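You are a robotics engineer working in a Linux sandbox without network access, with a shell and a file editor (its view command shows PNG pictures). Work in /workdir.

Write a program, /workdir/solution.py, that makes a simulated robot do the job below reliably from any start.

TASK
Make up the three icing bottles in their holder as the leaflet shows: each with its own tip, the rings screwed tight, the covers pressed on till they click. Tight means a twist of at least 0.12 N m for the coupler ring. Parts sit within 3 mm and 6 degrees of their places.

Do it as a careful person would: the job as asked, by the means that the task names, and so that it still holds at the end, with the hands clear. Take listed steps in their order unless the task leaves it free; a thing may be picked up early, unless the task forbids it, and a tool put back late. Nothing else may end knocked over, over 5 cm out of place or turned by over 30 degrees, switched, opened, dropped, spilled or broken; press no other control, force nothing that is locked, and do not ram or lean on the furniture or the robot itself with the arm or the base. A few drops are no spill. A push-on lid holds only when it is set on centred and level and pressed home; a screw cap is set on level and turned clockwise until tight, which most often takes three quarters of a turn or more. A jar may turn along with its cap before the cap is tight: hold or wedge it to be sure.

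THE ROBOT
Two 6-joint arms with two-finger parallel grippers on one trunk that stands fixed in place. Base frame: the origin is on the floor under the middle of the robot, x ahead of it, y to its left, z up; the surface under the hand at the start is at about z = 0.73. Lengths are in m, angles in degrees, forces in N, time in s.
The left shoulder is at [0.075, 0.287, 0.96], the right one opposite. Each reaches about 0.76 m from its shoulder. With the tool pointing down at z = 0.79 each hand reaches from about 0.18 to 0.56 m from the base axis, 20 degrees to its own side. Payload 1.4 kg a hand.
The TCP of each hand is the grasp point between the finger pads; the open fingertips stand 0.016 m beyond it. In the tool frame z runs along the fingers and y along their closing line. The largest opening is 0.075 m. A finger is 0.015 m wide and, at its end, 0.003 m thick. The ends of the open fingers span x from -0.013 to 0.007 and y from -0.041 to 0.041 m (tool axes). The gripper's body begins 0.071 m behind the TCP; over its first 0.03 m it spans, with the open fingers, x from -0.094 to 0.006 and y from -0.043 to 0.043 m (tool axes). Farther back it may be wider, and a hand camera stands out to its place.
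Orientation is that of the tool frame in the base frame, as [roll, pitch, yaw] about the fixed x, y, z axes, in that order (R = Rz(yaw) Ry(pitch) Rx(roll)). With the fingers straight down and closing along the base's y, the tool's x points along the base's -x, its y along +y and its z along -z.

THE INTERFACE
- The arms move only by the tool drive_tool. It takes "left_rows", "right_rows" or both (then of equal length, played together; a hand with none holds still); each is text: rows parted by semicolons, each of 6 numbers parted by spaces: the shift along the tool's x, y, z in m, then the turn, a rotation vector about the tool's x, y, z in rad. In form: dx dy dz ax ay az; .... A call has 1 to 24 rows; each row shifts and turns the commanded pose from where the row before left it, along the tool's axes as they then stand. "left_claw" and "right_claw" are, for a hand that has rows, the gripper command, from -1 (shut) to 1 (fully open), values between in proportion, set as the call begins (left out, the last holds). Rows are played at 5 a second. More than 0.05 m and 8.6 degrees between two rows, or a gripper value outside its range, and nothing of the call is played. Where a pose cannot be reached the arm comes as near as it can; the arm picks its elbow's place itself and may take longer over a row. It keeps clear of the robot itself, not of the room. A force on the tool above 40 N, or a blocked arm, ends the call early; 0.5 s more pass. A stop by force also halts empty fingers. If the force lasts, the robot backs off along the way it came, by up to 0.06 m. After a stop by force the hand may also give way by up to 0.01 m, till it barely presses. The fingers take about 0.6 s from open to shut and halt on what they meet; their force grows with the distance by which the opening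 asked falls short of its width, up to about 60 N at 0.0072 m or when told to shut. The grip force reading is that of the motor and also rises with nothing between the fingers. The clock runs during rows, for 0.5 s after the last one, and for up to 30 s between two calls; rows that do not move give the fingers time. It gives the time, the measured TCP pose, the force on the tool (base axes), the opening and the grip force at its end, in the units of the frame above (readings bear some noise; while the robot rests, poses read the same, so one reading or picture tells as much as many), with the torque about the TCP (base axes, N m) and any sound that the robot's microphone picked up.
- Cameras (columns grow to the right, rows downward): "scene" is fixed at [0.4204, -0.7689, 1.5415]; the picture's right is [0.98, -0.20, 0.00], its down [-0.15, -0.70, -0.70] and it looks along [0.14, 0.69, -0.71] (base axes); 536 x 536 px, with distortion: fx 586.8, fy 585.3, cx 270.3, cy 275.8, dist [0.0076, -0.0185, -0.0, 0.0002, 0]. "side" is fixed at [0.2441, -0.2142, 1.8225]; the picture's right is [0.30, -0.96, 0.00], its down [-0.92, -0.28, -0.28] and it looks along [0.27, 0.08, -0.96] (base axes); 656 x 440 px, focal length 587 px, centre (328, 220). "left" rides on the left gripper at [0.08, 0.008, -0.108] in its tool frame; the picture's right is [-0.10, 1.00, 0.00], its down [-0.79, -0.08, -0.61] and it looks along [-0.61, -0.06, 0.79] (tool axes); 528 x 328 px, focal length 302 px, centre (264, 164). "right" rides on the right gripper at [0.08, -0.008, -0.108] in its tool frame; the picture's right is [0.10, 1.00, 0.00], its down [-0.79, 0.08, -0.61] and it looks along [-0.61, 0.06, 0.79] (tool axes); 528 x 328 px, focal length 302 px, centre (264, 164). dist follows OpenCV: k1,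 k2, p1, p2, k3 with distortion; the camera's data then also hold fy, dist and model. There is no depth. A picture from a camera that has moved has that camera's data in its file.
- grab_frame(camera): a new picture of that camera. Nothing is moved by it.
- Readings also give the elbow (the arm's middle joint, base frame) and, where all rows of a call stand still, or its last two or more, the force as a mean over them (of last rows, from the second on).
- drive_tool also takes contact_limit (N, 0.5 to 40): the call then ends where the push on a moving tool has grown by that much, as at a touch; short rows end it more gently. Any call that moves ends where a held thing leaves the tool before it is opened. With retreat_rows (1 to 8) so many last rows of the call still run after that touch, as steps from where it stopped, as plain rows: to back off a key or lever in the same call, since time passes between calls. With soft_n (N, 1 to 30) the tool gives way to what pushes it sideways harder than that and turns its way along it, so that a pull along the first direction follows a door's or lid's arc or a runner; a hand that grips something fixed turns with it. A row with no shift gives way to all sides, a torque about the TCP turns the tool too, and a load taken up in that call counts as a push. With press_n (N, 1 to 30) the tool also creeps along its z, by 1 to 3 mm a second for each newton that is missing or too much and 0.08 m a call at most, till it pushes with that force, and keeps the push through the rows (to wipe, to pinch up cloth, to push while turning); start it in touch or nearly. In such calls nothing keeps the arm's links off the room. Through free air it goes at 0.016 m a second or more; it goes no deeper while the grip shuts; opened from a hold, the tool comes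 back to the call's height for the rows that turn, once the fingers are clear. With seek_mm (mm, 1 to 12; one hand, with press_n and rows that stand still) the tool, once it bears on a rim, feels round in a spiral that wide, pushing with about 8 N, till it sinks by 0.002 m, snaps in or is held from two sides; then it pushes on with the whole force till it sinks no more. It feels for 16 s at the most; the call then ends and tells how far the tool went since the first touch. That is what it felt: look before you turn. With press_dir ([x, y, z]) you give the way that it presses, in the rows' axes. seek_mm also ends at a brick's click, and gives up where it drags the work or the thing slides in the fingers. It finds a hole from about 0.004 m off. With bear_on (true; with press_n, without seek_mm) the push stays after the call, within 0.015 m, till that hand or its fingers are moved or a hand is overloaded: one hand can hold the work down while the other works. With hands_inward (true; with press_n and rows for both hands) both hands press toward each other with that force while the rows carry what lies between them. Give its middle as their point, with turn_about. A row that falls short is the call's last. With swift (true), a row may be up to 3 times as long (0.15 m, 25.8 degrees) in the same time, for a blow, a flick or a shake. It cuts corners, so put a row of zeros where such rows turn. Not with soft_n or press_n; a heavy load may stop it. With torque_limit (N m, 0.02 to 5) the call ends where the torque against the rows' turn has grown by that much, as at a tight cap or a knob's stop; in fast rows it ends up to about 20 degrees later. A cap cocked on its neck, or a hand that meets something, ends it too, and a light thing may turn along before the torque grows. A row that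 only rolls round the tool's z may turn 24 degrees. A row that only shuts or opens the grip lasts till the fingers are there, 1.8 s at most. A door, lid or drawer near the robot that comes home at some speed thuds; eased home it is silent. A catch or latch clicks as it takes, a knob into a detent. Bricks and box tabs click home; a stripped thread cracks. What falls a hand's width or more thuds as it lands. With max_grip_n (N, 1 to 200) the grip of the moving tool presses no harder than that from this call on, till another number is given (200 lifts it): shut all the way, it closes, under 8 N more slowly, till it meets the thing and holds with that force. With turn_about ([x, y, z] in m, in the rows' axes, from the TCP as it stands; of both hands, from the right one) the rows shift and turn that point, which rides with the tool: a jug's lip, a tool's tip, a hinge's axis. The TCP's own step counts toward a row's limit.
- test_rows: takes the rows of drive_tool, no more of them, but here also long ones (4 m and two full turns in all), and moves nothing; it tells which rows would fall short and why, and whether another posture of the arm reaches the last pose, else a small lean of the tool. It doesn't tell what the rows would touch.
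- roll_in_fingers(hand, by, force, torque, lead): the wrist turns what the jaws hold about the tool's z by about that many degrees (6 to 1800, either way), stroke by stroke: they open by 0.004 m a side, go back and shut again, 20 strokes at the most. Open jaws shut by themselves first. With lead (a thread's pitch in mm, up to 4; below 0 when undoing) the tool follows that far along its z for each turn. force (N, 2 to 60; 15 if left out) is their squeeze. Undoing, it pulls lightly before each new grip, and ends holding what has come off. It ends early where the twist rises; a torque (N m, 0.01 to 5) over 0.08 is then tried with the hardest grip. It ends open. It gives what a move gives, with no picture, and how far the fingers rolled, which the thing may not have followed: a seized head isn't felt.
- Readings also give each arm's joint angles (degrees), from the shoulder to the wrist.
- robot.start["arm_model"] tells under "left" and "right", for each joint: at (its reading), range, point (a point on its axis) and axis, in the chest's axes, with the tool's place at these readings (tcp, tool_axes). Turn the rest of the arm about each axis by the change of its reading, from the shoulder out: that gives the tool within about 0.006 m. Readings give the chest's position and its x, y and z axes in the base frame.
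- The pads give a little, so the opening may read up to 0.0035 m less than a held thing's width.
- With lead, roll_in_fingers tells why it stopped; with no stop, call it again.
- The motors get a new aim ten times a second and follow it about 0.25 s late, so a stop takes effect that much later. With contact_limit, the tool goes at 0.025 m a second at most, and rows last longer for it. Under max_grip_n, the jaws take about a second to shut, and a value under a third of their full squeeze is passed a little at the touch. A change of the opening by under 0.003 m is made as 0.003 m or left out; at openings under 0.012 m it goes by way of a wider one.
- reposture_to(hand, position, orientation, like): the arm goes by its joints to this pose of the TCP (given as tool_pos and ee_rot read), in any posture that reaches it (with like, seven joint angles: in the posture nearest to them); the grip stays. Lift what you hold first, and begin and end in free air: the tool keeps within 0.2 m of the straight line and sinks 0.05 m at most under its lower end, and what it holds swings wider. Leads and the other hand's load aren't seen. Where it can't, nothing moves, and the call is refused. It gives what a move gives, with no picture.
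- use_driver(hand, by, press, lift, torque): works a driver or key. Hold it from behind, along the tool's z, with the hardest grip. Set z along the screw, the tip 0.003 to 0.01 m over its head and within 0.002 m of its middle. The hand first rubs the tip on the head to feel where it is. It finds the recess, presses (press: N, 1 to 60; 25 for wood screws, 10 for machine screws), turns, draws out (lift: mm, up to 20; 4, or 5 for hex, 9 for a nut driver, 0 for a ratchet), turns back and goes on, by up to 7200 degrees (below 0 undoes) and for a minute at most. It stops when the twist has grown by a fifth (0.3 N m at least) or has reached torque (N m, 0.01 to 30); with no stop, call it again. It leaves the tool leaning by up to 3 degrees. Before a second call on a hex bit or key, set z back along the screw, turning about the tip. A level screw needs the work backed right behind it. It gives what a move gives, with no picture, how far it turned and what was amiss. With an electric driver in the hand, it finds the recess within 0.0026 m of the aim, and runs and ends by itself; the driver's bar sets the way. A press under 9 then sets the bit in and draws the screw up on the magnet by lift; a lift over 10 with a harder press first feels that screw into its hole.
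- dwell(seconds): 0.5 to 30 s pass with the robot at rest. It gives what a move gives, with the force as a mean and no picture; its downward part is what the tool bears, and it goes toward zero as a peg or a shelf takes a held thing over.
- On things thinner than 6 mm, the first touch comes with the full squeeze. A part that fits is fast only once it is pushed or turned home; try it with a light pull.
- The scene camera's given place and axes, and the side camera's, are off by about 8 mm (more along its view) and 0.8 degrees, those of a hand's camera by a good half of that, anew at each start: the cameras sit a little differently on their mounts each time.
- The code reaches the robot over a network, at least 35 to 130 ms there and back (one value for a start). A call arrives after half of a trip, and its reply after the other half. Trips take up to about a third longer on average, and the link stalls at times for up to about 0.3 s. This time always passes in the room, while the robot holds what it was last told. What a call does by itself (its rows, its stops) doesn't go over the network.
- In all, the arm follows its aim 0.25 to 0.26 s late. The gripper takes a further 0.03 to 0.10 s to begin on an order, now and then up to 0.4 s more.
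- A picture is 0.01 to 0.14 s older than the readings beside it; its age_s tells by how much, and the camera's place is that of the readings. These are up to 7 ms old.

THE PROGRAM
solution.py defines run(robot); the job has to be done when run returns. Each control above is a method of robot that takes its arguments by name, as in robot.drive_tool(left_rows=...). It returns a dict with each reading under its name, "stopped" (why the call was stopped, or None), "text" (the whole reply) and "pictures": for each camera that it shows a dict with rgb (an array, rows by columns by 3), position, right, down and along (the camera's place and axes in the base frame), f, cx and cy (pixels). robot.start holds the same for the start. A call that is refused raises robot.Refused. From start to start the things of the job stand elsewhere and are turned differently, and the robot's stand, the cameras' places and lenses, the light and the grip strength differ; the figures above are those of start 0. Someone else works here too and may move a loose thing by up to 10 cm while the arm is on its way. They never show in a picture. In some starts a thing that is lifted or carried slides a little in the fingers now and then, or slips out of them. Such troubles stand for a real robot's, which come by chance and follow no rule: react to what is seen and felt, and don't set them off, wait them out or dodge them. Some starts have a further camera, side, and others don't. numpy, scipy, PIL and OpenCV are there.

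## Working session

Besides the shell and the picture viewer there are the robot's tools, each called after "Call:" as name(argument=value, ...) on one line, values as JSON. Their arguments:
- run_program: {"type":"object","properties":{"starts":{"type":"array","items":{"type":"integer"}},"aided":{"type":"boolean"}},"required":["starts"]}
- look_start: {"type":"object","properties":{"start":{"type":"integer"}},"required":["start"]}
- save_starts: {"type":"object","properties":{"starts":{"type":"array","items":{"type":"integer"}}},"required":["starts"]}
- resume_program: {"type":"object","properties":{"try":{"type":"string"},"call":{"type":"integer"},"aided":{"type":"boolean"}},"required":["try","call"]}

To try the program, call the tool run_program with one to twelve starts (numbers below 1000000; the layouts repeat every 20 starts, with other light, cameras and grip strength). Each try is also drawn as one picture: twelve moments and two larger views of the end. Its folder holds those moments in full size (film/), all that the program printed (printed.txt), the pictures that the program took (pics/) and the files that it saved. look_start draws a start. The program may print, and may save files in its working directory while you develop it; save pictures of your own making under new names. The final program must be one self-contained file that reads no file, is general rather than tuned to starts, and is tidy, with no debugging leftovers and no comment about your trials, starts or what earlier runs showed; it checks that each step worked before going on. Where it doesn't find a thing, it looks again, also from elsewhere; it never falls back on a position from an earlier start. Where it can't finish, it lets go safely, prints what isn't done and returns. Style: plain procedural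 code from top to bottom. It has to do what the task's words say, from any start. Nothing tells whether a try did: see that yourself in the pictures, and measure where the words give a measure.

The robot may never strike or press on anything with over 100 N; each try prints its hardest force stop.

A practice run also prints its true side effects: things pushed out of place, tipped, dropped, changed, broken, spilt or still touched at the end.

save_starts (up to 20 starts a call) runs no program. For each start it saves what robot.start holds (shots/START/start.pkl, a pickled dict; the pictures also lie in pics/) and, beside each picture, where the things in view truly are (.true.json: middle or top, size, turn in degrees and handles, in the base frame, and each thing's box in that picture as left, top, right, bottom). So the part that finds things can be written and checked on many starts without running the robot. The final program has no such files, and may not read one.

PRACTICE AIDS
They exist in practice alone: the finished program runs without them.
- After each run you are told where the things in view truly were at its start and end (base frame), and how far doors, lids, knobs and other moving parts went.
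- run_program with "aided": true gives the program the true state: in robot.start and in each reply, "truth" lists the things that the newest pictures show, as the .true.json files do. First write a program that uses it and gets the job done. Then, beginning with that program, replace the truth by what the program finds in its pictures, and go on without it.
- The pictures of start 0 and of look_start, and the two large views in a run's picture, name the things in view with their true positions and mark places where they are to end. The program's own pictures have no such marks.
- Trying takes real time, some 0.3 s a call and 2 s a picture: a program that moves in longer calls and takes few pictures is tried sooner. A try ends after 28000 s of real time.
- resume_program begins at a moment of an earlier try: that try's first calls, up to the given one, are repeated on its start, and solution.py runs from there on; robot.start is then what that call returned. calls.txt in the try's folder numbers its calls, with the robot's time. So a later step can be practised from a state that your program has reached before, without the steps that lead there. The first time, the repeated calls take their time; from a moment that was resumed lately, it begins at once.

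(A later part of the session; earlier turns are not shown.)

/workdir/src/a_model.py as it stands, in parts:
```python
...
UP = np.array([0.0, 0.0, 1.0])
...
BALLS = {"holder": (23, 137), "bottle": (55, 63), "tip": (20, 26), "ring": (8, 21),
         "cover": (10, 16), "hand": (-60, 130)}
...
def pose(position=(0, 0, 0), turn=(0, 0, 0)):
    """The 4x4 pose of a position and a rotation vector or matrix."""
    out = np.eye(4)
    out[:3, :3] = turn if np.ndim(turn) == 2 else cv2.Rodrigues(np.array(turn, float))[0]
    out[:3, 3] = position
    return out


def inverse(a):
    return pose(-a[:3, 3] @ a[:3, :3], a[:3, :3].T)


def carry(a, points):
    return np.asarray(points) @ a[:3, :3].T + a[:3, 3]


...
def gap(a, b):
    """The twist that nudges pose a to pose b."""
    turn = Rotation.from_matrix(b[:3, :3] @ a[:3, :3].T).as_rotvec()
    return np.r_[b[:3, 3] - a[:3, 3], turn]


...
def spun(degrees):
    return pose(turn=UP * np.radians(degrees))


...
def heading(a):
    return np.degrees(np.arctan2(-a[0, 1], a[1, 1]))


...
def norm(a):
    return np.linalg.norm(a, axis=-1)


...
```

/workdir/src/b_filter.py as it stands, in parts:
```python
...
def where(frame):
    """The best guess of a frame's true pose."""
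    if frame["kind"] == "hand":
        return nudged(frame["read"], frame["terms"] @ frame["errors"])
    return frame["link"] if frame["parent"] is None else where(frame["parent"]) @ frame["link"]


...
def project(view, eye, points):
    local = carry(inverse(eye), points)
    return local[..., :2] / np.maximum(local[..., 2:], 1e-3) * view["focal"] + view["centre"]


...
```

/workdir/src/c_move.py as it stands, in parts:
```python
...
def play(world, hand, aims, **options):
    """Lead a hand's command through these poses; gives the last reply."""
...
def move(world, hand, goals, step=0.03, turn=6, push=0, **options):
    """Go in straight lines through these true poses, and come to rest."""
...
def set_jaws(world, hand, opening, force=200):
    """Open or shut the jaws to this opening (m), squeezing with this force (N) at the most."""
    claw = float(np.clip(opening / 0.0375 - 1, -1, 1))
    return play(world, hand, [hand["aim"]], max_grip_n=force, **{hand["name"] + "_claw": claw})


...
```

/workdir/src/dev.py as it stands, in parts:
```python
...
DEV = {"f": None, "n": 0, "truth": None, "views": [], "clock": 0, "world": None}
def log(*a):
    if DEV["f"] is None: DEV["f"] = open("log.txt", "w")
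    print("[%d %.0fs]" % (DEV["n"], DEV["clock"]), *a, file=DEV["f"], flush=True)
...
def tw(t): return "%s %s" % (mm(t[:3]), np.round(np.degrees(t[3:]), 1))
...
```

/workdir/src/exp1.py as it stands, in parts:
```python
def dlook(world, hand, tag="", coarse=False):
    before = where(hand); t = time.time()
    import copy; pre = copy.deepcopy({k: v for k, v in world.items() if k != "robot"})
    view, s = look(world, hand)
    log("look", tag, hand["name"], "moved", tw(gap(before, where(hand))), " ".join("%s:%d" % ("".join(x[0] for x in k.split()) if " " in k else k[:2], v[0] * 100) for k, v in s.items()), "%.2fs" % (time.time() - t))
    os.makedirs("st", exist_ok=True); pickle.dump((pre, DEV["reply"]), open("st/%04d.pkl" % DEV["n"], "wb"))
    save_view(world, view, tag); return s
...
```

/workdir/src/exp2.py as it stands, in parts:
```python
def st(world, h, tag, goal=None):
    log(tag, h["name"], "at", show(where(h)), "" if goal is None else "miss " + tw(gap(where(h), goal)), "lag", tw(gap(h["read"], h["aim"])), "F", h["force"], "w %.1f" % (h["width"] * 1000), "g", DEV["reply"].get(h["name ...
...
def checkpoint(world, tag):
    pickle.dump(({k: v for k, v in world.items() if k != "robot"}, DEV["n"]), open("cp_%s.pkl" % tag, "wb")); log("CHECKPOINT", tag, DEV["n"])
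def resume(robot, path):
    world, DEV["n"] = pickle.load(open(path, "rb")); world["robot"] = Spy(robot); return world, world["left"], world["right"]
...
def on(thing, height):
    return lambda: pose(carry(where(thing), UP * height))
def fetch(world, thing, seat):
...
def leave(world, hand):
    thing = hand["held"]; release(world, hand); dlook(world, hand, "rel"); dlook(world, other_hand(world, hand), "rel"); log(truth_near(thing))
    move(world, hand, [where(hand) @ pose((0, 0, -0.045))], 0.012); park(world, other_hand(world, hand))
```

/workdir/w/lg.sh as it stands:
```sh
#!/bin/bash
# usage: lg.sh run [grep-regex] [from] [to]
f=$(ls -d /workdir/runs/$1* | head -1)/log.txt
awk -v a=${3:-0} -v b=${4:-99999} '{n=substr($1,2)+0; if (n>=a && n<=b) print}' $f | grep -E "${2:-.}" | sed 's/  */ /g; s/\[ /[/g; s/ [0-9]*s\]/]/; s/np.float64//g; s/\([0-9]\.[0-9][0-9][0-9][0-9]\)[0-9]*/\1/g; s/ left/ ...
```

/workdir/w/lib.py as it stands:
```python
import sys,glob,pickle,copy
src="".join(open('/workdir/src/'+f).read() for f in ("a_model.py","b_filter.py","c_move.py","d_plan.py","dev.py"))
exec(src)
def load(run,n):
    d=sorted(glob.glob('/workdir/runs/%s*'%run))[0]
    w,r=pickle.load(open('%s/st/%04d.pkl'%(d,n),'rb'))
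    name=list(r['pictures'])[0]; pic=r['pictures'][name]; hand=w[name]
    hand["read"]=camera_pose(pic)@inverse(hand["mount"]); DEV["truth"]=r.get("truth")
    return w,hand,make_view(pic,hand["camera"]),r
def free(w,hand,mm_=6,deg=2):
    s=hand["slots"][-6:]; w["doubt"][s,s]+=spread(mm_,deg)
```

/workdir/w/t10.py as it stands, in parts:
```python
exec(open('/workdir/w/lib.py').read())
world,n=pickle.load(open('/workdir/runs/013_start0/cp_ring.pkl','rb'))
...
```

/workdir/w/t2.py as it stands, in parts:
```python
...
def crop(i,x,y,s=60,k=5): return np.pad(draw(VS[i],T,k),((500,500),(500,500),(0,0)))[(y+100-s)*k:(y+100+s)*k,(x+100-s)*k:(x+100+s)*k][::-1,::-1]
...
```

View /workdir/w/m.png

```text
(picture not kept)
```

```bash
cd /workdir; W=330 w/lg.sh 015 'turned|REPLY|coupler|CHECK' 480 | sed "s/('marble bo', //; s/'yellow ic', //; s/'black pip', //; s/'coupler r', //; s/lean [0-9.]* //" | cut -c1-220 | tail -n 44
```

```text
[495] turned M [-0.01, -0.03, 0.03] R at [527.2 -52. 861.4] yaw 35.4 miss [0.3 1.1 -2.2] [-0.2 -0.2 -0.4] lag [-5. -2.3 -11.8] [-1.1 1.4 -0.5] F [0.3 -0.1 3.6] w 36.5 g 8.6
[496] [[0.532, 0.035, 0.761], -90.0, 0), ([0.532, -0.047, 0.802], -95.0, 0), ([0.532, -0.047, 0.868], -74.0, 0), ([0.532, -0.047, 0.848], -82.0, 0)]
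[497] turned M [0.0, -0.06, 0.03] R at [525.4 -48.7 861.3] yaw 10.7 miss [1. 0.5 -2.1] [-0. -0.3 -0.5] lag [-4.4 -2.5 -11.6] [-0.9 1.3 -0.5] F [-2.1 -0.9 2.2] w 36.5 g 8.6
[498] [[0.532, 0.035, 0.761], -90.0, 0), ([0.532, -0.047, 0.802], -95.0, 0), ([0.532, -0.047, 0.868], -74.0, 0), ([0.533, -0.047, 0.848], -106.0, 0)]
[499] turned M [0.01, 0.03, 0.04] R at [525.2 -45.1 861.1] yaw -14.4 miss [1.3 -0.1 -1.9] [-0. -0.7 -0.6] lag [-3.4 -2.4 -11.1] [-0.7 0.9 -0.5] F [-2. -1.7 1.8] w 36.5 g 8.3
[500] [[0.532, 0.035, 0.761], -90.0, 0), ([0.533, -0.047, 0.803], -94.0, 0), ([0.532, -0.047, 0.868], -74.0, 0), ([0.533, -0.047, 0.848], -131.0, 0)]
[513] turned M [-0.05, -0.03, 0.03] R at [528.8 -50.4 861.7] yaw 35.6 miss [-1.3 -0.4 -3.1] [-0.3 -0.1 -0.6] lag [-6.6 -3.9 -12.8] [-1.2 1.4 -0.6] F [0. -0.6 2.4] w 36.2 g 16.0
[514] [[0.532, 0.035, 0.761], -90.0, 0), ([0.533, -0.047, 0.803], -94.0, 0), ([0.533, -0.047, 0.868], -74.0, 0), ([0.533, -0.047, 0.847], -155.0, 0)]
[515] turned M [-0.02, -0.05, 0.03] R at [527.4 -48. 861.7] yaw 10.6 miss [-1. -0.2 -3. ] [0. -0.2 -0.3] lag [-6.4 -3.2 -12.6] [-0.8 1.4 -0.3] F [1.5 0. 3.3] w 36.2 g 16.0
[516] [[0.532, 0.035, 0.761], -90.0, 0), ([0.533, -0.047, 0.803], -94.0, 0), ([0.533, -0.046, 0.868], -74.0, 0), ([0.533, -0.047, 0.847], -179.0, 0)]
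[517] turned M [-0.05, -0.02, 0.0] R at [526.7 -45. 861.5] yaw -14.4 miss [-0.2 -0.1 -2.8] [0.1 0. -0.6] lag [-5. -2.4 -11.9] [-0.6 1.6 -0.6] F [-1.1 -0.9 2.5] w 36.2 g 16.1
[518] [[0.532, 0.035, 0.761], -90.0, 0), ([0.533, -0.047, 0.803], -94.0, 0), ([0.533, -0.047, 0.868], -74.0, 0), ([0.533, -0.047, 0.847], 156.0, 0)]
[528] turned M [0.02, -0.04, 0.03] R at [527.6 -51. 855.6] yaw 35.7 miss [-0. 0.2 2.5] [0.2 -0.7 -0.7] lag [-5.3 -3.2 -7.2] [-0.7 0.9 -0.8] F [0.2 -0.3 1.5] w 36.8 g 9.2
[529] [[0.532, 0.035, 0.761], -90.0, 0), ([0.533, -0.047, 0.802], -95.0, 0), ([0.533, -0.047, 0.868], -75.0, 0), ([0.533, -0.047, 0.847], 131.0, 0)]
[530] turned M [-0.01, -0.06, 0.07] R at [526. -48.6 855.1] yaw 11.0 miss [0.4 0.5 3. ] [0.1 -0.7 -0.6] lag [-4.9 -2.6 -6.6] [-0.7 1. -0.6] F [-2.1 -1.5 1.9] w 36.8 g 9.6
[531] [[0.533, 0.035, 0.761], -90.0, 0), ([0.533, -0.047, 0.802], -95.0, 0), ([0.533, -0.047, 0.868], -75.0, 0), ([0.533, -0.047, 0.847], 107.0, 0)]
[532] turned M [0.05, 0.04, 0.04] R at [525.5 -44.9 855.3] yaw -14.4 miss [1.1 -0.3 2.8] [0.1 -0.8 -0.6] lag [-3.6 -2.6 -6.4] [-0.6 0.8 -0.5] F [-1.4 -0.4 1.4] w 36.8 g 9.0
[533] [[0.533, 0.035, 0.761], -90.0, 0), ([0.533, -0.047, 0.802], -95.0, 0), ([0.533, -0.047, 0.868], -75.0, 0), ([0.533, -0.047, 0.846], 82.0, 0)]
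[548] turned M [-0.07, 0.0, 0.03] R at [528.1 -50.9 858.8] yaw 35.3 miss [-0.6 0.1 -1.3] [0.1 -0.3 -0.3] lag [-5.9 -3.3 -10.9] [-0.8 1.4 -0.3] F [-2.4 -0.7 2.4] w 36.8 g 12.3
[549] [[0.533, 0.035, 0.761], -90.0, 0), ([0.533, -0.047, 0.803], -94.0, 0), ([0.533, -0.047, 0.868], -74.0, 0), ([0.533, -0.047, 0.846], 57.0, 0)]
[550] turned M [0.02, 0.02, 0.06] R at [526.4 -47.8 858.6] yaw 10.6 miss [0. -0.3 -1.1] [0.5 -0.3 -0.5] lag [-5.3 -3.2 -10.7] [-0.3 1.4 -0.5] F [-0.4 0. 2.8] w 36.8 g 12.3
[551] [[0.533, 0.035, 0.761], -90.0, 0), ([0.533, -0.047, 0.803], -94.0, 0), ([0.533, -0.047, 0.868], -74.0, 0), ([0.533, -0.047, 0.846], 33.0, 0)]
[552] turned M [-0.05, -0.06, 0.01] R at [525.7 -44.9 858.8] yaw -14.4 miss [0.9 -0.2 -1.3] [0.3 -0.5 -0.6] lag [-3.8 -2.5 -10.5] [-0.4 1. -0.5] F [-1.9 -1.9 1.7] w 36.8 g 12.0
[553] [[0.533, 0.035, 0.761], -90.0, 0), ([0.533, -0.047, 0.803], -94.0, 0), ([0.533, -0.047, 0.868], -74.0, 0), ([0.533, -0.048, 0.846], 8.0, 0)]
[567] turned M [-0.03, -0.01, 0.04] R at [527.8 -50.4 860.3] yaw 35.3 miss [-0.2 -0.4 -3. ] [0.1 -0.2 -0.3] lag [-5.6 -3.8 -12.8] [-0.8 1.4 -0.3] F [-1. -0.6 3.9] w 36.8 g 11.2
[568] [[0.533, 0.035, 0.761], -90.0, 0), ([0.533, -0.047, 0.803], -94.0, 0), ([0.533, -0.046, 0.868], -74.0, 0), ([0.533, -0.047, 0.845], -16.0, 0)]
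[569] turned M [-0.02, -0.02, 0.02] R at [526.2 -47.9 860.2] yaw 10.7 miss [0.2 -0.2 -2.9] [0.3 -0.2 -0.6] lag [-5.2 -3.2 -12.5] [-0.5 1.4 -0.5] F [-0.4 -0.4 3.6] w 36.8 g 11.0
[570] [[0.533, 0.035, 0.761], -90.0, 0), ([0.533, -0.047, 0.802], -94.0, 0), ([0.533, -0.046, 0.868], -74.0, 0), ([0.533, -0.047, 0.845], -41.0, 0)]
[571] turned M [-0.02, 0.04, 0.01] R at [525.7 -44.3 859.8] yaw -14.4 miss [0.9 -0.8 -2.5] [0.4 -0.5 -0.6] lag [-3.9 -3.1 -11.8] [-0.3 1. -0.5] F [-0.4 0.2 4.2] w 36.8 g 11.1
[572] [[0.533, 0.035, 0.761], -90.0, 0), ([0.533, -0.047, 0.802], -94.0, 0), ([0.533, -0.046, 0.868], -74.0, 0), ([0.533, -0.047, 0.845], -66.0, 0)]
[583] turned M [-0.08, -0.03, 0.02] R at [528.1 -50.2 857. ] yaw 35.4 miss [-0.6 -0.6 -1. ] [0.2 -0.2 -0.4] lag [-5.9 -4. -10.6] [-0.7 1.4 -0.5] F [-0.1 0.5 3.1] w 36.8 g 12.0
[584] [[0.533, 0.035, 0.761], -90.0, 0), ([0.533, -0.047, 0.803], -94.0, 0), ([0.533, -0.047, 0.868], -75.0, 0), ([0.533, -0.047, 0.845], -90.0, 0)]
[585] turned M [-0.1, -0.03, 0.01] R at [526.4 -47.5 857. ] yaw 10.8 miss [0. -0.6 -1. ] [0.3 -0.1 -0.6] lag [-5.4 -3.5 -10.5] [-0.6 1.5 -0.6] F [-1. -0.6 2.4] w 36.8 g 12.1
[586] [[0.533, 0.035, 0.761], -90.0, 0), ([0.533, -0.047, 0.803], -94.0, 0), ([0.533, -0.047, 0.868], -75.0, 0), ([0.533, -0.047, 0.845], -115.0, 0)]
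[587] turned M [0.01, 0.0, 0.05] R at [526. -44.4 856.9] yaw -14.4 miss [0.5 -0.7 -0.9] [0.5 -0.2 -0.6] lag [-4.3 -3. -10.1] [-0.2 1.3 -0.6] F [-2. -1.8 2.1] w 36.8 g 11.9
[588] [[0.533, 0.035, 0.761], -90.0, 0), ([0.533, -0.047, 0.803], -94.0, 0), ([0.533, -0.047, 0.868], -75.0, 0), ([0.533, -0.047, 0.844], -140.0, 0)]
[599] turned M [0.01, 0.03, 0.16] R at [527.1 -50.3 855.1] yaw 36.5 miss [0.5 -0.6 0.6] [0.4 -0.5 -1.5] lag [-4.8 -4. -9.1] [-0.5 1.1 -1.6] F [0.6 -1.5 2.4] w 36.8 g 15.8
[600] [[0.533, 0.035, 0.761], -90.0, 0), ([0.533, -0.047, 0.802], -95.0, 0), ([0.532, -0.047, 0.868], -75.0, 0), ([0.533, -0.047, 0.844], -162.0, 0)]
[601] turned M [0.05, -0.04, 0.21] R at [530.4 -46.4 854.9] yaw 11.6 miss [-3.9 -1.8 0.8] [0.3 0.1 -0.8] lag [-9.4 -4.8 -8.8] [-0.6 1.7 -0.8] F [-1. -2.3 0.9] w 35.4 g 7.6
[602] [[0.533, 0.035, 0.761], -90.0, 0), ([0.533, -0.047, 0.802], -95.0, 0), ([0.532, -0.047, 0.868], -75.0, 0), ([0.533, -0.047, 0.844], -168.0, 0)]
[603] REPLY drive_tool stopped in row 3 (right hand): the torque grew by the amount asked; the commanded pose is now the measured one ['stopped in row 3 (right hand): the torque grew by the amount asked; the commanded po
[604] turned M [0.06, 0.03, 0.01] R at [533.5 -46.2 855.2] yaw 3.4 miss [-7. 1.1 0.5] [0.4 0.5 -18.4] lag [0. 0.1 0.3] [0.1 0. 0.1] F [0.6 0.4 1.2] w 36.5 g 13.8
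[605] [[0.533, 0.035, 0.761], -90.0, 0), ([0.533, -0.047, 0.803], -93.0, 0), ([0.533, -0.046, 0.868], -74.0, 0), ([0.533, -0.047, 0.844], -167.0, 0)]
[612] CHECKPOINT stop15 612
```

```bash
cd /workdir; tail -n 2 runs/015_start0/calls.txt; cat > src/run5.py <<'E'
def mz(h): return DEV["reply"][h["name"] + "_moment"]
def tr(world, word, n=1):
    c = where(world["yellow bottle"])[:2, 3]
    return [(t["centre"], t["yaw"], t["tilt"]) for t in DEV["truth"] if norm(np.array(t["centre"][:2]) - c) < 0.02 or "holder" in t["name"]]
def run(robot):
    world, L, R = resume(robot, "/workdir/runs/015_start0/cp_stop15.pkl")
    ring, b = world["ring 1"], world["yellow bottle"]; hand = R; tilt = 25
    set_jaws(world, hand, 0, 40); hand["grip"] = 0.03
    c = pose(where(ring)[:3, 3])
    for k in range(26):
        r = play(world, hand, [c @ spun(-0.7) @ inverse(c) @ hand["aim"]] * 4)
        log("M", mz(hand), "lag", tw(gap(hand["read"], hand["aim"])), "yaw %.1f" % heading(where(hand)), hand["width"], r["right_finger_force"])
        if k == 0: log(r["text"]); log(list(r))
        if k % 2: world["robot"].grab_frame(camera="right"); log(tr(world, ""))
E
./mk.sh a_model.py b_filter.py c_move.py d_plan.py dev.py exp1.py exp2.py run5.py
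```

```text
611 775.7 s drive_tool
612 777.5 s drive_tool
```

Call:
resume_program(try="015_start0", call=612, aided=true)

```text
start 0: the program ran to its end; ended at 816 s after 40 calls; force stops 0; side effects: coupler pink is still touched; picture: runs/016_start0/film.png
truly, at the start (base frame, m): marble bottle holder middle [0.532, 0.035, 0.761], turned -90.0 degrees; pink icing bottle middle [0.582, 0.335, 0.793], turned -84.0 degrees; gold piping tip middle [0.597, -0.15, 0.759], turned -90.0 degrees; green icing bottle middle [0.542, 0.235, 0.793], turned -99.0 degrees; silver piping tip middle [0.447, -0.15, 0.759], turned -90.0 degrees; yellow icing bottle middle [0.472, 0.335, 0.793], turned -76.0 degrees; black piping tip middle [0.522, -0.15, 0.759], turned -90.0 degrees; coupler ring middle [0.447, -0.22, 0.746], turned 180.0 degrees; tip cover middle [0.447, -0.285, 0.748], turned 180.0 degrees; coupler ring middle [0.522, -0.22, 0.746], turned 180.0 degrees; tip cover middle [0.522, -0.285, 0.748], turned 180.0 degrees; coupler ring middle [0.597, -0.22, 0.746], turned 180.0 degrees; tip cover middle [0.597, -0.285, 0.748], turned 180.0 degrees; bottle board middle [0.522, 0.035, 0.734], turned -90.0 degrees
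truly, at the end (base frame, m): marble bottle holder middle [0.533, 0.035, 0.761], turned -90.0 degrees; pink icing bottle middle [0.532, 0.117, 0.802], turned -90.0 degrees; gold piping tip middle [0.532, 0.118, 0.868], turned -82.0 degrees; green icing bottle middle [0.532, 0.035, 0.802], turned -90.0 degrees; silver piping tip middle [0.697, -0.062, 0.739], turned 22.0 degrees; yellow icing bottle middle [0.532, -0.047, 0.802], turned -95.0 degrees; black piping tip middle [0.532, -0.047, 0.868], turned -75.0 degrees; coupler ring middle [0.532, -0.047, 0.844], turned -169.0 degrees; tip cover middle [0.447, -0.285, 0.748], turned 180.0 degrees; coupler ring middle [0.522, -0.22, 0.746], turned 180.0 degrees; tip cover middle [0.522, -0.285, 0.748], turned 180.0 degrees; coupler ring middle [0.597, -0.22, 0.746], turned 180.0 degrees; tip cover middle [0.597, -0.285, 0.748], turned 180.0 degrees; bottle board middle [0.522, 0.035, 0.734], turned -90.0 degrees; icing bottle leaflet middle [0.801, -0.315, 0.863], turned -85.0 degrees
```

```bash
cd /workdir; W=260 w/lg.sh 016
```

```text
[614] M [-0.01, 0.05, 0.04] lag [1.7 -0.6 1. ] [-0. -0.2 0.2] yaw 59.6 0.036 34.0
[614] clock: 780.2
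left_tool_pos: [0.4598, 0.0626, 0.9713]
left_ee_rot: [-176.7, 48.2, 128.5]
left_ft_force: [0.4, 0.1, 0.5]
left_mean force: [-0.16, -0.3, -0.07]
left_moment: [0.01, 0.0, -0.01]
left_width: 0.04
left_finger_force: 0.1
left_joint angles: [24.3, 14.0, 0.0, 100.7, 21.6, 67.0, -19.3]
left_elbow: [0.1359, 0.2649, 1.2162]
right_tool_pos: [0.5317, -0.0528, 0.8498]
right_ee_rot: [178.7, 24.2, -120.6]
right_ft_force: [1.4, 0.9, 0.6]
right_mean force: [2.84, 0.83, 0.58]
right_moment: [-0.01, 0.05, 0.04]
right_width: 0.036
right_finger_force: 34.0
right_joint angles: [25.6, 54.4, 0.0, 55.0, 50.8, 75.7, -31.5]
right_elbow: [0.2718, -0.1981, 1.1139]
right joints allow a turn about the tool's z of: [150.0, -80.0]
chest position: [-0.0001, 0.0002, 0.9598]
chest axes: [[1.0, 0.0, 0.0], [0.0, 1.0, 0.0], [0.0, 0.0, 1.0]]
[614] ['stopped', 'text', 'clock', 'left_tool_pos', 'left_ee_rot', 'left_ft_force', 'left_mean force', 'left_moment', 'left_width', 'left_finger_force', 'left_joint angles', 'left_elbow', 'right_tool_pos', 'right_ee_rot', 'right_ft_force', 'right_mean force', 
[615] M [0.02, 0.12, 0.04] lag [1.6 -0.5 1. ] [-0.1 -0.1 -0.1] yaw 59.3 0.036 34.6
[616] [([0.533, 0.035, 0.761], -90.0, 0), ([0.532, -0.047, 0.803], -94.0, 1), ([0.532, -0.047, 0.868], -74.0, 1), ([0.532, -0.047, 0.844], -167.0, 1)]
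[617] M [0.01, 0.17, 0.15] lag [1.9 -1.2 1.4] [-0.2 -0. -0.5] yaw 59.0 0.036 34.4
[618] M [0.05, 0.16, 0.16] lag [1.7 -1.1 1.4] [-0.3 0.1 -0.8] yaw 58.6 0.036 33.4
[619] [([0.533, 0.035, 0.761], -90.0, 0), ([0.532, -0.047, 0.803], -94.0, 1), ([0.532, -0.047, 0.868], -74.0, 1), ([0.532, -0.047, 0.844], -168.0, 1)]
[620] M [0.01, 0.08, 0.23] lag [1.5 -1.2 1.4] [-0.2 -0.1 -1.2] yaw 58.2 0.036 33.4
[621] M [0.06, 0.08, 0.24] lag [1.3 -1.5 1.6] [-0.4 0.2 -0.9] yaw 57.3 0.036 33.7
[622] [([0.533, 0.035, 0.761], -90.0, 0), ([0.532, -0.047, 0.803], -94.0, 0), ([0.532, -0.047, 0.868], -75.0, 0), ([0.532, -0.047, 0.844], -168.0, 0)]
[623] M [0.01, 0.12, 0.26] lag [1.2 -1.7 1.5] [-0.2 0.1 -1.1] yaw 56.7 0.036 33.1
[624] M [0.02, 0.13, 0.26] lag [1. -1.6 1.6] [-0.5 0.2 -1.1] yaw 56.0 0.036 32.4
[625] [([0.533, 0.035, 0.761], -90.0, 0), ([0.533, -0.047, 0.803], -95.0, 0), ([0.533, -0.047, 0.868], -75.0, 0), ([0.532, -0.047, 0.844], -168.0, 0)]
[626] M [0.03, 0.02, 0.24] lag [0.6 -1.7 1.5] [-0.4 -0. -1.2] yaw 55.4 0.036 32.1
[627] M [0.07, 0.02, 0.17] lag [0.8 -2.1 1.5] [-0.5 0.2 -0.9] yaw 54.4 0.0357 32.1
[628] [([0.533, 0.035, 0.761], -90.0, 0), ([0.533, -0.047, 0.802], -95.0, 0), ([0.533, -0.047, 0.868], -75.0, 0), ([0.533, -0.047, 0.844], -168.0, 0)]
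[629] M [-0.02, 0.01, 0.2] lag [0.6 -2. 1.5] [-0.5 0.2 -1.5] yaw 54.3 0.0357 32.0
[630] M [-0.01, -0.04, 0.15] lag [0.4 -2.2 1.4] [-0.5 0.1 -0.8] yaw 52.9 0.0357 35.7
[631] [([0.533, 0.035, 0.761], -90.0, 0), ([0.533, -0.047, 0.802], -95.0, 0), ([0.533, -0.047, 0.868], -75.0, 0), ([0.533, -0.047, 0.844], -168.0, 0)]
[632] M [0.01, 0.08, 0.22] lag [0.4 -2.5 1.4] [-0.6 0.3 -0.9] yaw 52.3 0.0354 35.8
[633] M [0.04, 0.03, 0.16] lag [0.2 -2.3 1.4] [-0.6 0.1 -1. ] yaw 51.7 0.0354 34.9
[634] [([0.533, 0.035, 0.761], -90.0, 0), ([0.532, -0.047, 0.802], -95.0, 0), ([0.533, -0.047, 0.868], -75.0, 0), ([0.532, -0.047, 0.844], -168.0, 0)]
[635] M [0.01, 0.04, 0.15] lag [0.3 -2.1 1.5] [-0.6 0.1 -0.6] yaw 50.6 0.0354 33.6
[636] M [0.03, 0.01, 0.19] lag [0.5 -2.2 1.5] [-0.5 0.2 -0.8] yaw 50.1 0.0351 33.8
[637] [([0.533, 0.035, 0.761], -90.0, 0), ([0.532, -0.047, 0.802], -95.0, 0), ([0.533, -0.047, 0.868], -75.0, 0), ([0.532, -0.047, 0.844], -168.0, 0)]
[638] M [0.0, -0.02, 0.34] lag [0.4 -2. 1.5] [-0.5 0.2 -1.4] yaw 50.0 0.0351 33.7
[639] M [0.08, 0.03, 0.39] lag [0.5 -2.3 1.5] [-0.4 0.2 -1.8] yaw 49.7 0.0351 33.3
[640] [([0.533, 0.035, 0.761], -90.0, 0), ([0.532, -0.047, 0.802], -95.0, 0), ([0.533, -0.047, 0.868], -75.0, 0), ([0.532, -0.047, 0.844], -168.0, 0)]
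[641] M [0.09, -0.02, 0.44] lag [0.5 -2.2 1.4] [-0.2 0.2 -2.1] yaw 49.3 0.0351 33.5
[642] M [0.06, -0.02, 0.5] lag [0.5 -2.2 1.5] [-0.2 0.2 -2.4] yaw 48.9 0.0351 33.5
[643] [([0.533, 0.035, 0.761], -90.0, 0), ([0.532, -0.047, 0.802], -95.0, 0), ([0.533, -0.047, 0.868], -75.0, 0), ([0.532, -0.047, 0.844], -168.0, 0)]
[644] M [0.08, 0.1, 0.57] lag [0.3 -1.9 1.5] [-0.1 0.2 -2.8] yaw 48.5 0.0351 32.7
[645] M [0.0, 0.09, 0.61] lag [0.3 -2.1 1.5] [-0.2 0.3 -3.2] yaw 48.2 0.0351 33.4
[646] [([0.533, 0.035, 0.761], -90.0, 0), ([0.532, -0.047, 0.802], -95.0, 0), ([0.532, -0.047, 0.868], -75.0, 0), ([0.532, -0.047, 0.844], -168.0, 0)]
[647] M [0.04, 0.11, 0.69] lag [0.4 -2.2 1.5] [-0.1 0.4 -3.2] yaw 47.6 0.0351 32.7
[648] M [0.04, 0.1, 0.74] lag [0.4 -2.2 1.4] [-0. 0.4 -3.7] yaw 47.3 0.0351 32.7
[649] [([0.533, 0.035, 0.761], -90.0, 0), ([0.532, -0.047, 0.802], -95.0, 0), ([0.532, -0.047, 0.868], -75.0, 0), ([0.532, -0.047, 0.844], -169.0, 0)]
[650] M [0.06, 0.1, 0.73] lag [0.4 -2.3 1.5] [-0. 0.6 -3.8] yaw 46.8 0.0351 32.5
[651] M [0.1, 0.1, 0.83] lag [0.4 -2.2 1.6] [0.1 0.7 -4. ] yaw 46.2 0.0351 32.4
[652] [([0.533, 0.035, 0.761], -90.0, 0), ([0.532, -0.047, 0.802], -95.0, 0), ([0.532, -0.047, 0.868], -75.0, 0), ([0.532, -0.047, 0.844], -169.0, 0)]
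```

```bash
cd /workdir; cat > src/run6.py <<'E'
def mz(h): return DEV["reply"][h["name"] + "_moment"]
def tr(world, word, n=1):
    c = where(world["yellow bottle"])[:2, 3]
    return [(t["centre"], t["tilt"]) for t in DEV["truth"] if norm(np.array(t["centre"][:2]) - c) < 0.03]
def run(robot):
    world, L, R = resume(robot, "/workdir/runs/015_start0/cp_stop15.pkl")
    ring, b = world["ring 1"], world["yellow bottle"]; hand = R
    world["silver tip"]["known"] = False
    leave(world, hand)
    cover = world["cover 1"]
    hand = fetch(world, cover, on(b, 0.0995 + 0.025))
    checkpoint(world, "cover")
    at = where(hand)
    for push in range(2, 25, 2):
        r = move(world, hand, [at], 0.004, push=push); st(world, hand, "push %d mean %s" % (push, r.get("right_mean force")), at)
        world["robot"].grab_frame(camera="right"); log(tr(world, ""))
        if "click" in r["text"]: break
    dlook(world, hand, "pressed"); dlook(world, L, "pressed")
    leave(world, hand)
E
./mk.sh a_model.py b_filter.py c_move.py d_plan.py dev.py exp1.py exp2.py run6.py
```

```text
(no output)
```

Call:
resume_program(try="015_start0", call=612, aided=true)

```text
start 0: the program ran to its end; ended at 882 s after 90 calls; force stops 0; side effects: none; picture: runs/017_start0/film.png
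truly, at the start (base frame, m): marble bottle holder middle [0.532, 0.035, 0.761], turned -90.0 degrees; pink icing bottle middle [0.582, 0.335, 0.793], turned -84.0 degrees; gold piping tip middle [0.597, -0.15, 0.759], turned -90.0 degrees; green icing bottle middle [0.542, 0.235, 0.793], turned -99.0 degrees; silver piping tip middle [0.447, -0.15, 0.759], turned -90.0 degrees; yellow icing bottle middle [0.472, 0.335, 0.793], turned -76.0 degrees; black piping tip middle [0.522, -0.15, 0.759], turned -90.0 degrees; coupler ring middle [0.447, -0.22, 0.746], turned 180.0 degrees; tip cover middle [0.447, -0.285, 0.748], turned 180.0 degrees; coupler ring middle [0.522, -0.22, 0.746], turned 180.0 degrees; tip cover middle [0.522, -0.285, 0.748], turned 180.0 degrees; coupler ring middle [0.597, -0.22, 0.746], turned 180.0 degrees; tip cover middle [0.597, -0.285, 0.748], turned 180.0 degrees; bottle board middle [0.522, 0.035, 0.734], turned -90.0 degrees
truly, at the end (base frame, m): marble bottle holder middle [0.533, 0.035, 0.761], turned -90.0 degrees; pink icing bottle middle [0.532, 0.117, 0.802], turned -90.0 degrees; gold piping tip middle [0.532, 0.117, 0.868], turned -82.0 degrees; green icing bottle middle [0.532, 0.034, 0.802], turned -90.0 degrees; silver piping tip middle [0.697, -0.062, 0.739], turned 22.0 degrees; yellow icing bottle middle [0.533, -0.047, 0.802], turned -93.0 degrees; black piping tip middle [0.532, -0.047, 0.868], turned -75.0 degrees; coupler ring middle [0.533, -0.047, 0.844], turned -167.0 degrees; tip cover middle [0.532, -0.047, 0.885], turned -162.0 degrees; coupler ring middle [0.522, -0.22, 0.746], turned 180.0 degrees; tip cover middle [0.522, -0.285, 0.748], turned 180.0 degrees; coupler ring middle [0.597, -0.22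, 0.746], turned 180.0 degrees; tip cover middle [0.597, -0.285, 0.748], turned 180.0 degrees; bottle board middle [0.522, 0.035, 0.734], turned -90.0 degrees; icing bottle leaflet middle [0.801, -0.315, 0.863], turned -85.0 degrees
```

```bash
cd /workdir; W=230 w/lg.sh 017 | grep -v ' look '
```

```text
[616] est [532.7 -46.8 843.7] lean 0.9 | true [0.533, -0.047, 0.844] yaw -167.0 tilt 0
[619] plan cover 1 R 25 (0, 0.015) (20, 0.015)
[631] settled True R at [440.6 -285.6 757.9] yaw -0.2 lean 155.0 miss [-0.5 0.5 0.4] [0.1 0. 0.2] lag [3.7 -1.5 -0.4] [0.3 -0.1 1. ] F [1.7 0.8 0.3] w 41.5 g 0.1
[632] shut R at [439.7 -286.1 757.8] yaw 0.2 lean 155.1 miss [0.4 1. 0.5] [0. -0.1 -0.2] lag [4.6 -1.1 -0.3] [0.2 -0.2 0.6] F [0. 1. 0.8] w 20.0 g 12.6
[633] lifted R at [433.9 -285.2 769.2] yaw -0.2 lean 155.3 lag [6. -1. 3.4] [-0.1 -0.2 0.4] F [-0.1 -0.2 -1.1] w 20.0 g 12.2
[634] est [440.4 -284.9 759.1] lean 0.2 | true [0.44, -0.285, 0.759] yaw 180.0 tilt 1
[637] watch True [485.6 82.3 977.5] yaw -69.4 lean 129.9
[638] est [530.5 -48.4 912. ] lean 0.4 | true [0.53, -0.049, 0.913] yaw -161.0 tilt 0
[642] est [531.5 -47.3 898.5] lean 0.1 | true [0.531, -0.048, 0.899] yaw -161.0 tilt 0
[654] settled False R at [527.9 -48.2 913.1] yaw 19.8 lean 154.6 miss [-0.8 -1.1 -2.8] [-0.2 0.3 0.2] lag [1.8 -0.6 2.6] [0.1 -0.4 0.6] F [0.6 0. -0.4] w 20.0 g 12.1
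[667] lowered 3.2 bearing 17.6 R at [528.3 -49.3 894.5] yaw 19.9 lean 154.6 miss [-1.2 -0.1 -3.2] [-0.1 0.3 0.1] lag [-1.9 -1.7 -17.7] [-0.7 1.6 0.7] F [-2.1 -1.1 4.5] w 20.0 g 12.7
[669] est [533.7 -46. 885.1] lean 0.4 | true [0.534, -0.046, 0.886] yaw -160.0 tilt 0
[669] CHECKPOINT cover 669
[670] push 2 mean [-0.22, -0.43, 2.6] R at [527.5 -48.1 895.6] yaw 19.8 lean 154.5 miss [-0.1 -0.3 -0.4] [-0. 0. 0.4] lag [-5.2 -3.1 -10.2] [-0.9 1.7 0.4] F [-0.7 -0.4 2.8] w 20.0 g 12.8
[671] [([0.533, -0.047, 0.802], 0), ([0.533, -0.047, 0.868], 0), ([0.533, -0.047, 0.844], 0), ([0.533, -0.046, 0.886], 0)]
[672] push 4 mean [-0.44, -0.32, 3.93] R at [527. -48.1 895.2] yaw 19.5 lean 154.2 miss [0.4 -0.4 -0. ] [-0.2 0.3 0.7] lag [-10. -5.8 -19.3] [-1.9 3.7 0.7] F [-0.5 -1. 3.4] w 20.0 g 12.6
[673] [([0.533, -0.047, 0.802], 0), ([0.533, -0.047, 0.868], 0), ([0.533, -0.047, 0.844], 0), ([0.533, -0.047, 0.886], 1)]
[674] push 6 mean [-0.53, -0.18, 5.31] R at [527. -48.7 894.6] yaw 19.4 lean 154.2 miss [0.4 0.3 0.6] [-0.2 0.2 0.7] lag [-15.5 -8.1 -27.9] [-2.9 5.3 0.8] F [-0.3 0. 5.4] w 20.0 g 12.2
[675] [([0.533, -0.047, 0.802], 0), ([0.533, -0.047, 0.868], 0), ([0.533, -0.047, 0.844], 0), ([0.533, -0.047, 0.886], 1)]
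[676] push 8 mean [-0.84, -0.48, 7.36] R at [526.6 -48.3 894.1] yaw 19.5 lean 154.3 miss [0.8 -0.2 1.1] [0.1 0.2 0.7] lag [-20.8 -11.5 -36.3] [-3.4 7. 0.7] F [-0.3 -0.8 7.4] w 20.0 g 13.2
[677] [([0.533, -0.047, 0.802], 0), ([0.533, -0.047, 0.868], 0), ([0.533, -0.047, 0.844], 0), ([0.533, -0.046, 0.886], 1)]
[678] push 10 mean [-0.87, -0.37, 9.4] R at [526.3 -48.6 893.5] yaw 19.5 lean 154.5 miss [1.1 0.1 1.7] [0.1 0.1 0.7] lag [-26.3 -14.2 -44.4] [-4.2 8.5 0.7] F [-0.7 -0.1 9.4] w 20.0 g 13.2
[679] [([0.533, -0.047, 0.802], 0), ([0.533, -0.047, 0.868], 0), ([0.533, -0.047, 0.844], 0), ([0.533, -0.046, 0.886], 1)]
[680] push 12 mean [-0.88, -0.67, 11.62] R at [526.2 -48.6 893. ] yaw 19.6 lean 154.6 miss [1.3 0.1 2.2] [0.2 -0. 0.6] lag [-32.1 -17.4 -52.4] [-5. 10.2 0.7] F [-0.1 -0.6 11.3] w 20.0 g 12.7
[681] [([0.533, -0.047, 0.802], 0), ([0.533, -0.047, 0.868], 0), ([0.533, -0.047, 0.844], 0), ([0.533, -0.046, 0.886], 1)]
[682] push 14 mean [0.01, 0.14, 14.11] R at [525.8 -48.6 892.5] yaw 19.5 lean 154.6 miss [1.7 0.1 2.7] [0.2 -0. 0.7] lag [-37.8 -20.6 -60. ] [-5.9 11.8 0.7] F [-0.4 -0.7 14.1] w 20.0 g 11.8
[683] [([0.533, -0.047, 0.802], 0), ([0.533, -0.046, 0.867], 0), ([0.533, -0.047, 0.844], 0), ([0.533, -0.046, 0.886], 1)]
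[684] REPLY drive_tool None ['heard: snap']
[684] push 16 mean [1.28, -0.11, 10.81] R at [522.5 -50.5 878.3] yaw 19.4 lean 156.4 miss [4.9 2. 16.9] [1.1 -1.6 0.7] lag [-40.7 -22. -53.9] [-5.8 12. 0.8] F [1.4 -0.7 11. ] w 20.3 g 11.9
[685] [([0.533, -0.047, 0.802], 0), ([0.532, -0.047, 0.868], 0), ([0.533, -0.047, 0.844], 0), ([0.532, -0.047, 0.885], 0)]
[686] push 18 mean [1.02, 0.24, 14.14] R at [522.2 -51.2 877.3] yaw 19.6 lean 156.5 miss [5.2 2.7 17.9] [1.1 -1.8 0.6] lag [-46.8 -24.6 -60.5] [-6.8 13.5 0.7] F [1. 0.5 14. ] w 20.3 g 12.2
[687] [([0.533, -0.047, 0.802], 0), ([0.532, -0.047, 0.868], 0), ([0.533, -0.047, 0.844], 0), ([0.532, -0.047, 0.885], 0)]
[688] push 20 mean [-0.67, -0.52, 14.89] R at [521.5 -50.8 876.1] yaw 19.5 lean 156.9 miss [5.9 2.3 19.1] [1.3 -2.1 0.6] lag [-52.5 -28.4 -66.7] [-7.4 14.9 0.7] F [0.4 0.7 15.7] w 20.6 g 12.8
[689] [([0.533, -0.047, 0.802], 0), ([0.532, -0.047, 0.868], 0), ([0.533, -0.047, 0.844], 0), ([0.532, -0.047, 0.885], 0)]
[690] push 22 mean [0.09, -0.57, 16.83] R at [521. -50.7 875.3] yaw 19.6 lean 157.0 miss [6.5 2.2 19.9] [1.4 -2.2 0.6] lag [-58.5 -32. -73. ] [-8.2 16.5 0.7] F [0. 0.2 17. ] w 20.6 g 14.0
[691] [([0.533, -0.047, 0.802], 0), ([0.532, -0.047, 0.867], 0), ([0.533, -0.047, 0.844], 0), ([0.532, -0.047, 0.885], 0)]
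[692] push 24 mean [1.81, 0.41, 19.62] R at [520.3 -51.6 873.7] yaw 19.6 lean 157.4 miss [7.1 3.1 21.6] [1.6 -2.5 0.6] lag [-64.5 -34.6 -78.3] [-8.9 17.8 0.7] F [0.7 0.5 19.1] w 20.6 g 14.5
[693] [([0.533, -0.047, 0.802], 0), ([0.532, -0.047, 0.867], 0), ([0.533, -0.047, 0.844], 0), ([0.532, -0.047, 0.885], 0)]
[700] est [532.6 -46.4 868.8] lean 3.3 | true [0.532, -0.047, 0.885] yaw -162.0 tilt 0
```

```bash
cd /workdir; python3 - <<'E'
import cv2,glob,numpy as np
ims=[]
for s in range(20):
    f=glob.glob('shots/%d/pics/*scene.png'%s)[0]; im=cv2.imread(f); h,w=im.shape[:2]; k=300/max(h,w)
    im=cv2.resize(im,None,fx=k,fy=k,interpolation=cv2.INTER_AREA); o=np.zeros((250,300,3),np.uint8); y=max(0,(im.shape[0]-250)//2); im=im[y:y+250]; o[:im.shape[0],:im.shape[1]]=im
    cv2.putText(o,'%d %dx%d'%(s,w,h),(3,14),0,.45,(0,255,0),1); ims.append(o)
cv2.imwrite('w/m.png',np.vstack([np.hstack(ims[i:i+5]) for i in range(0,20,5)]))
E
ls shots; ls shots/3 shots/3/pics; ls runs/013_start0/ov runs/012_start0/ov | tr '\n' ' '
```

```text
0
1
10
1030
11
12
13
133
14
15
16
17
18
19
2
20
21
22
23
234
24
25
26
27
28
29
3
4
436
5
5031
537
6
638
7
739
77732
8
9
999935
shots/3:
pics
start.pkl

shots/3/pics:
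000_left.json
000_left.png
000_left.true.json
000_right.json
000_right.png
000_right.true.json
000_scene.json
000_scene.png
000_scene.true.json
000_side.json
000_side.png
000_side.true.json
runs/012_start0/ov: 0176_r_pre.jpg 0178_r_near.jpg 0184_r_held.jpg 0186_r_hover.jpg 0188_l_watch.jpg 0191_r_mouth.jpg 0192_l_mouth.jpg 0205_r_in.jpg 0206_l_in.jpg 0209_r_rel.jpg 0210_l_rel.jpg 0217_l_pre.jpg 0219_l_near.jpg 0225_l_held.jpg  runs/013_start0/ov: 0176_r_pre.jpg 0178_r_near.jpg 0185_r_held.jpg 0187_r_hover.jpg 0189_l_watch.jpg 0193_r_mouth.jpg 0194_l_mouth.jpg 0205_r_in.jpg 0206_l_in.jpg 0209_r_rel.jpg 0210_l_rel.jpg 0217_l_pre.jpg 0219_l_near.jpg 0225_l_held.jpg 0227_l_hover.jpg 0229_r_watch.jpg 0232_l_mouth.jpg 0233_r_mouth.jpg 0243_l_in.jpg 0244_r_in.jpg 0247_l_rel.jpg 0248_r_rel.jpg 0255_r_pre.jpg 0257_r_near.jpg 0263_r_held.jpg 0265_r_hover.jpg 0267_l_watch.jpg 0269_r_mouth.jpg 0270_l_mouth.jpg 0294_r_in.jpg 0295_l_in.jpg 0298_r_rel.jpg 0299_l_rel.jpg 0306_r_pre.jpg 0308_r_near.jpg 0313_r_held.jpg 0315_r_hover.jpg 0317_l_watch.jpg 0320_r_mouth.jpg 0321_l_mouth.jpg 0349_r_in.jpg 0350_l_in.jpg 
```

View /workdir/w/m.png

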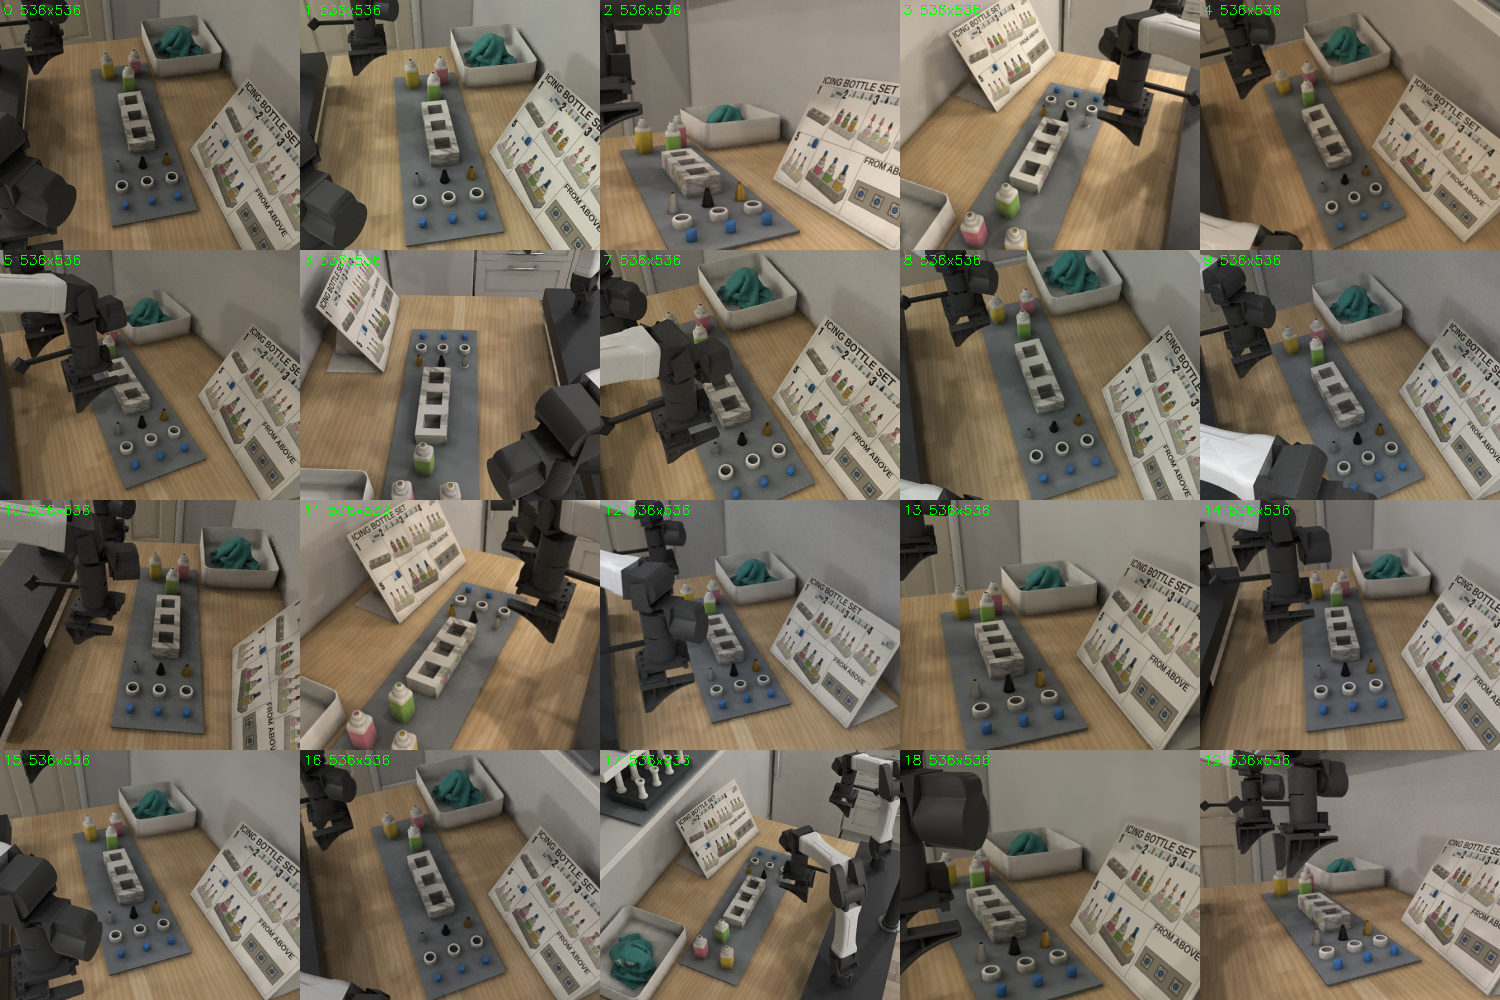

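```bash
cd /workdir; cat > w/crop.py <<'E'
exec(open('/workdir/w/lib.py').read())
# usage: crop.py run name half scale calls...
run,name,half,k=sys.argv[1],sys.argv[2],int(sys.argv[3]),float(sys.argv[4]); ims=[]
for n in sys.argv[5:]:
    w,h,v,r=load(run,int(n)); t=w[name]; u=project(v,where(v["camera"]),carry(where(t),UP*BALLS[t["kind"]][0]/1000))
    im=r['pictures'][h["name"]]['rgb']; im=cv2.getRectSubPix(im,(2*half,2*half),(float(round(u[0]))+.5,float(round(u[1]))+.5))[::-1,::-1,::-1]
    im=cv2.resize(np.ascontiguousarray(im),None,fx=k,fy=k,interpolation=cv2.INTER_CUBIC); cv2.putText(im,n+h["name"][0],(3,14),0,.5,(0,255,0),1); ims.append(im)
c=max(1,int(1500//(2*half*k)))
while len(ims)>c and len(ims)%c: ims.append(ims[0]*0)
cv2.imwrite('/workdir/w/m.png',np.vstack([np.hstack(ims[i:i+c]) for i in range(0,len(ims),c)]))
E
python3 w/crop.py 013 "silver tip" 60 3 176 217 219 225 227 229 232 233
```

```text
(no output)
```

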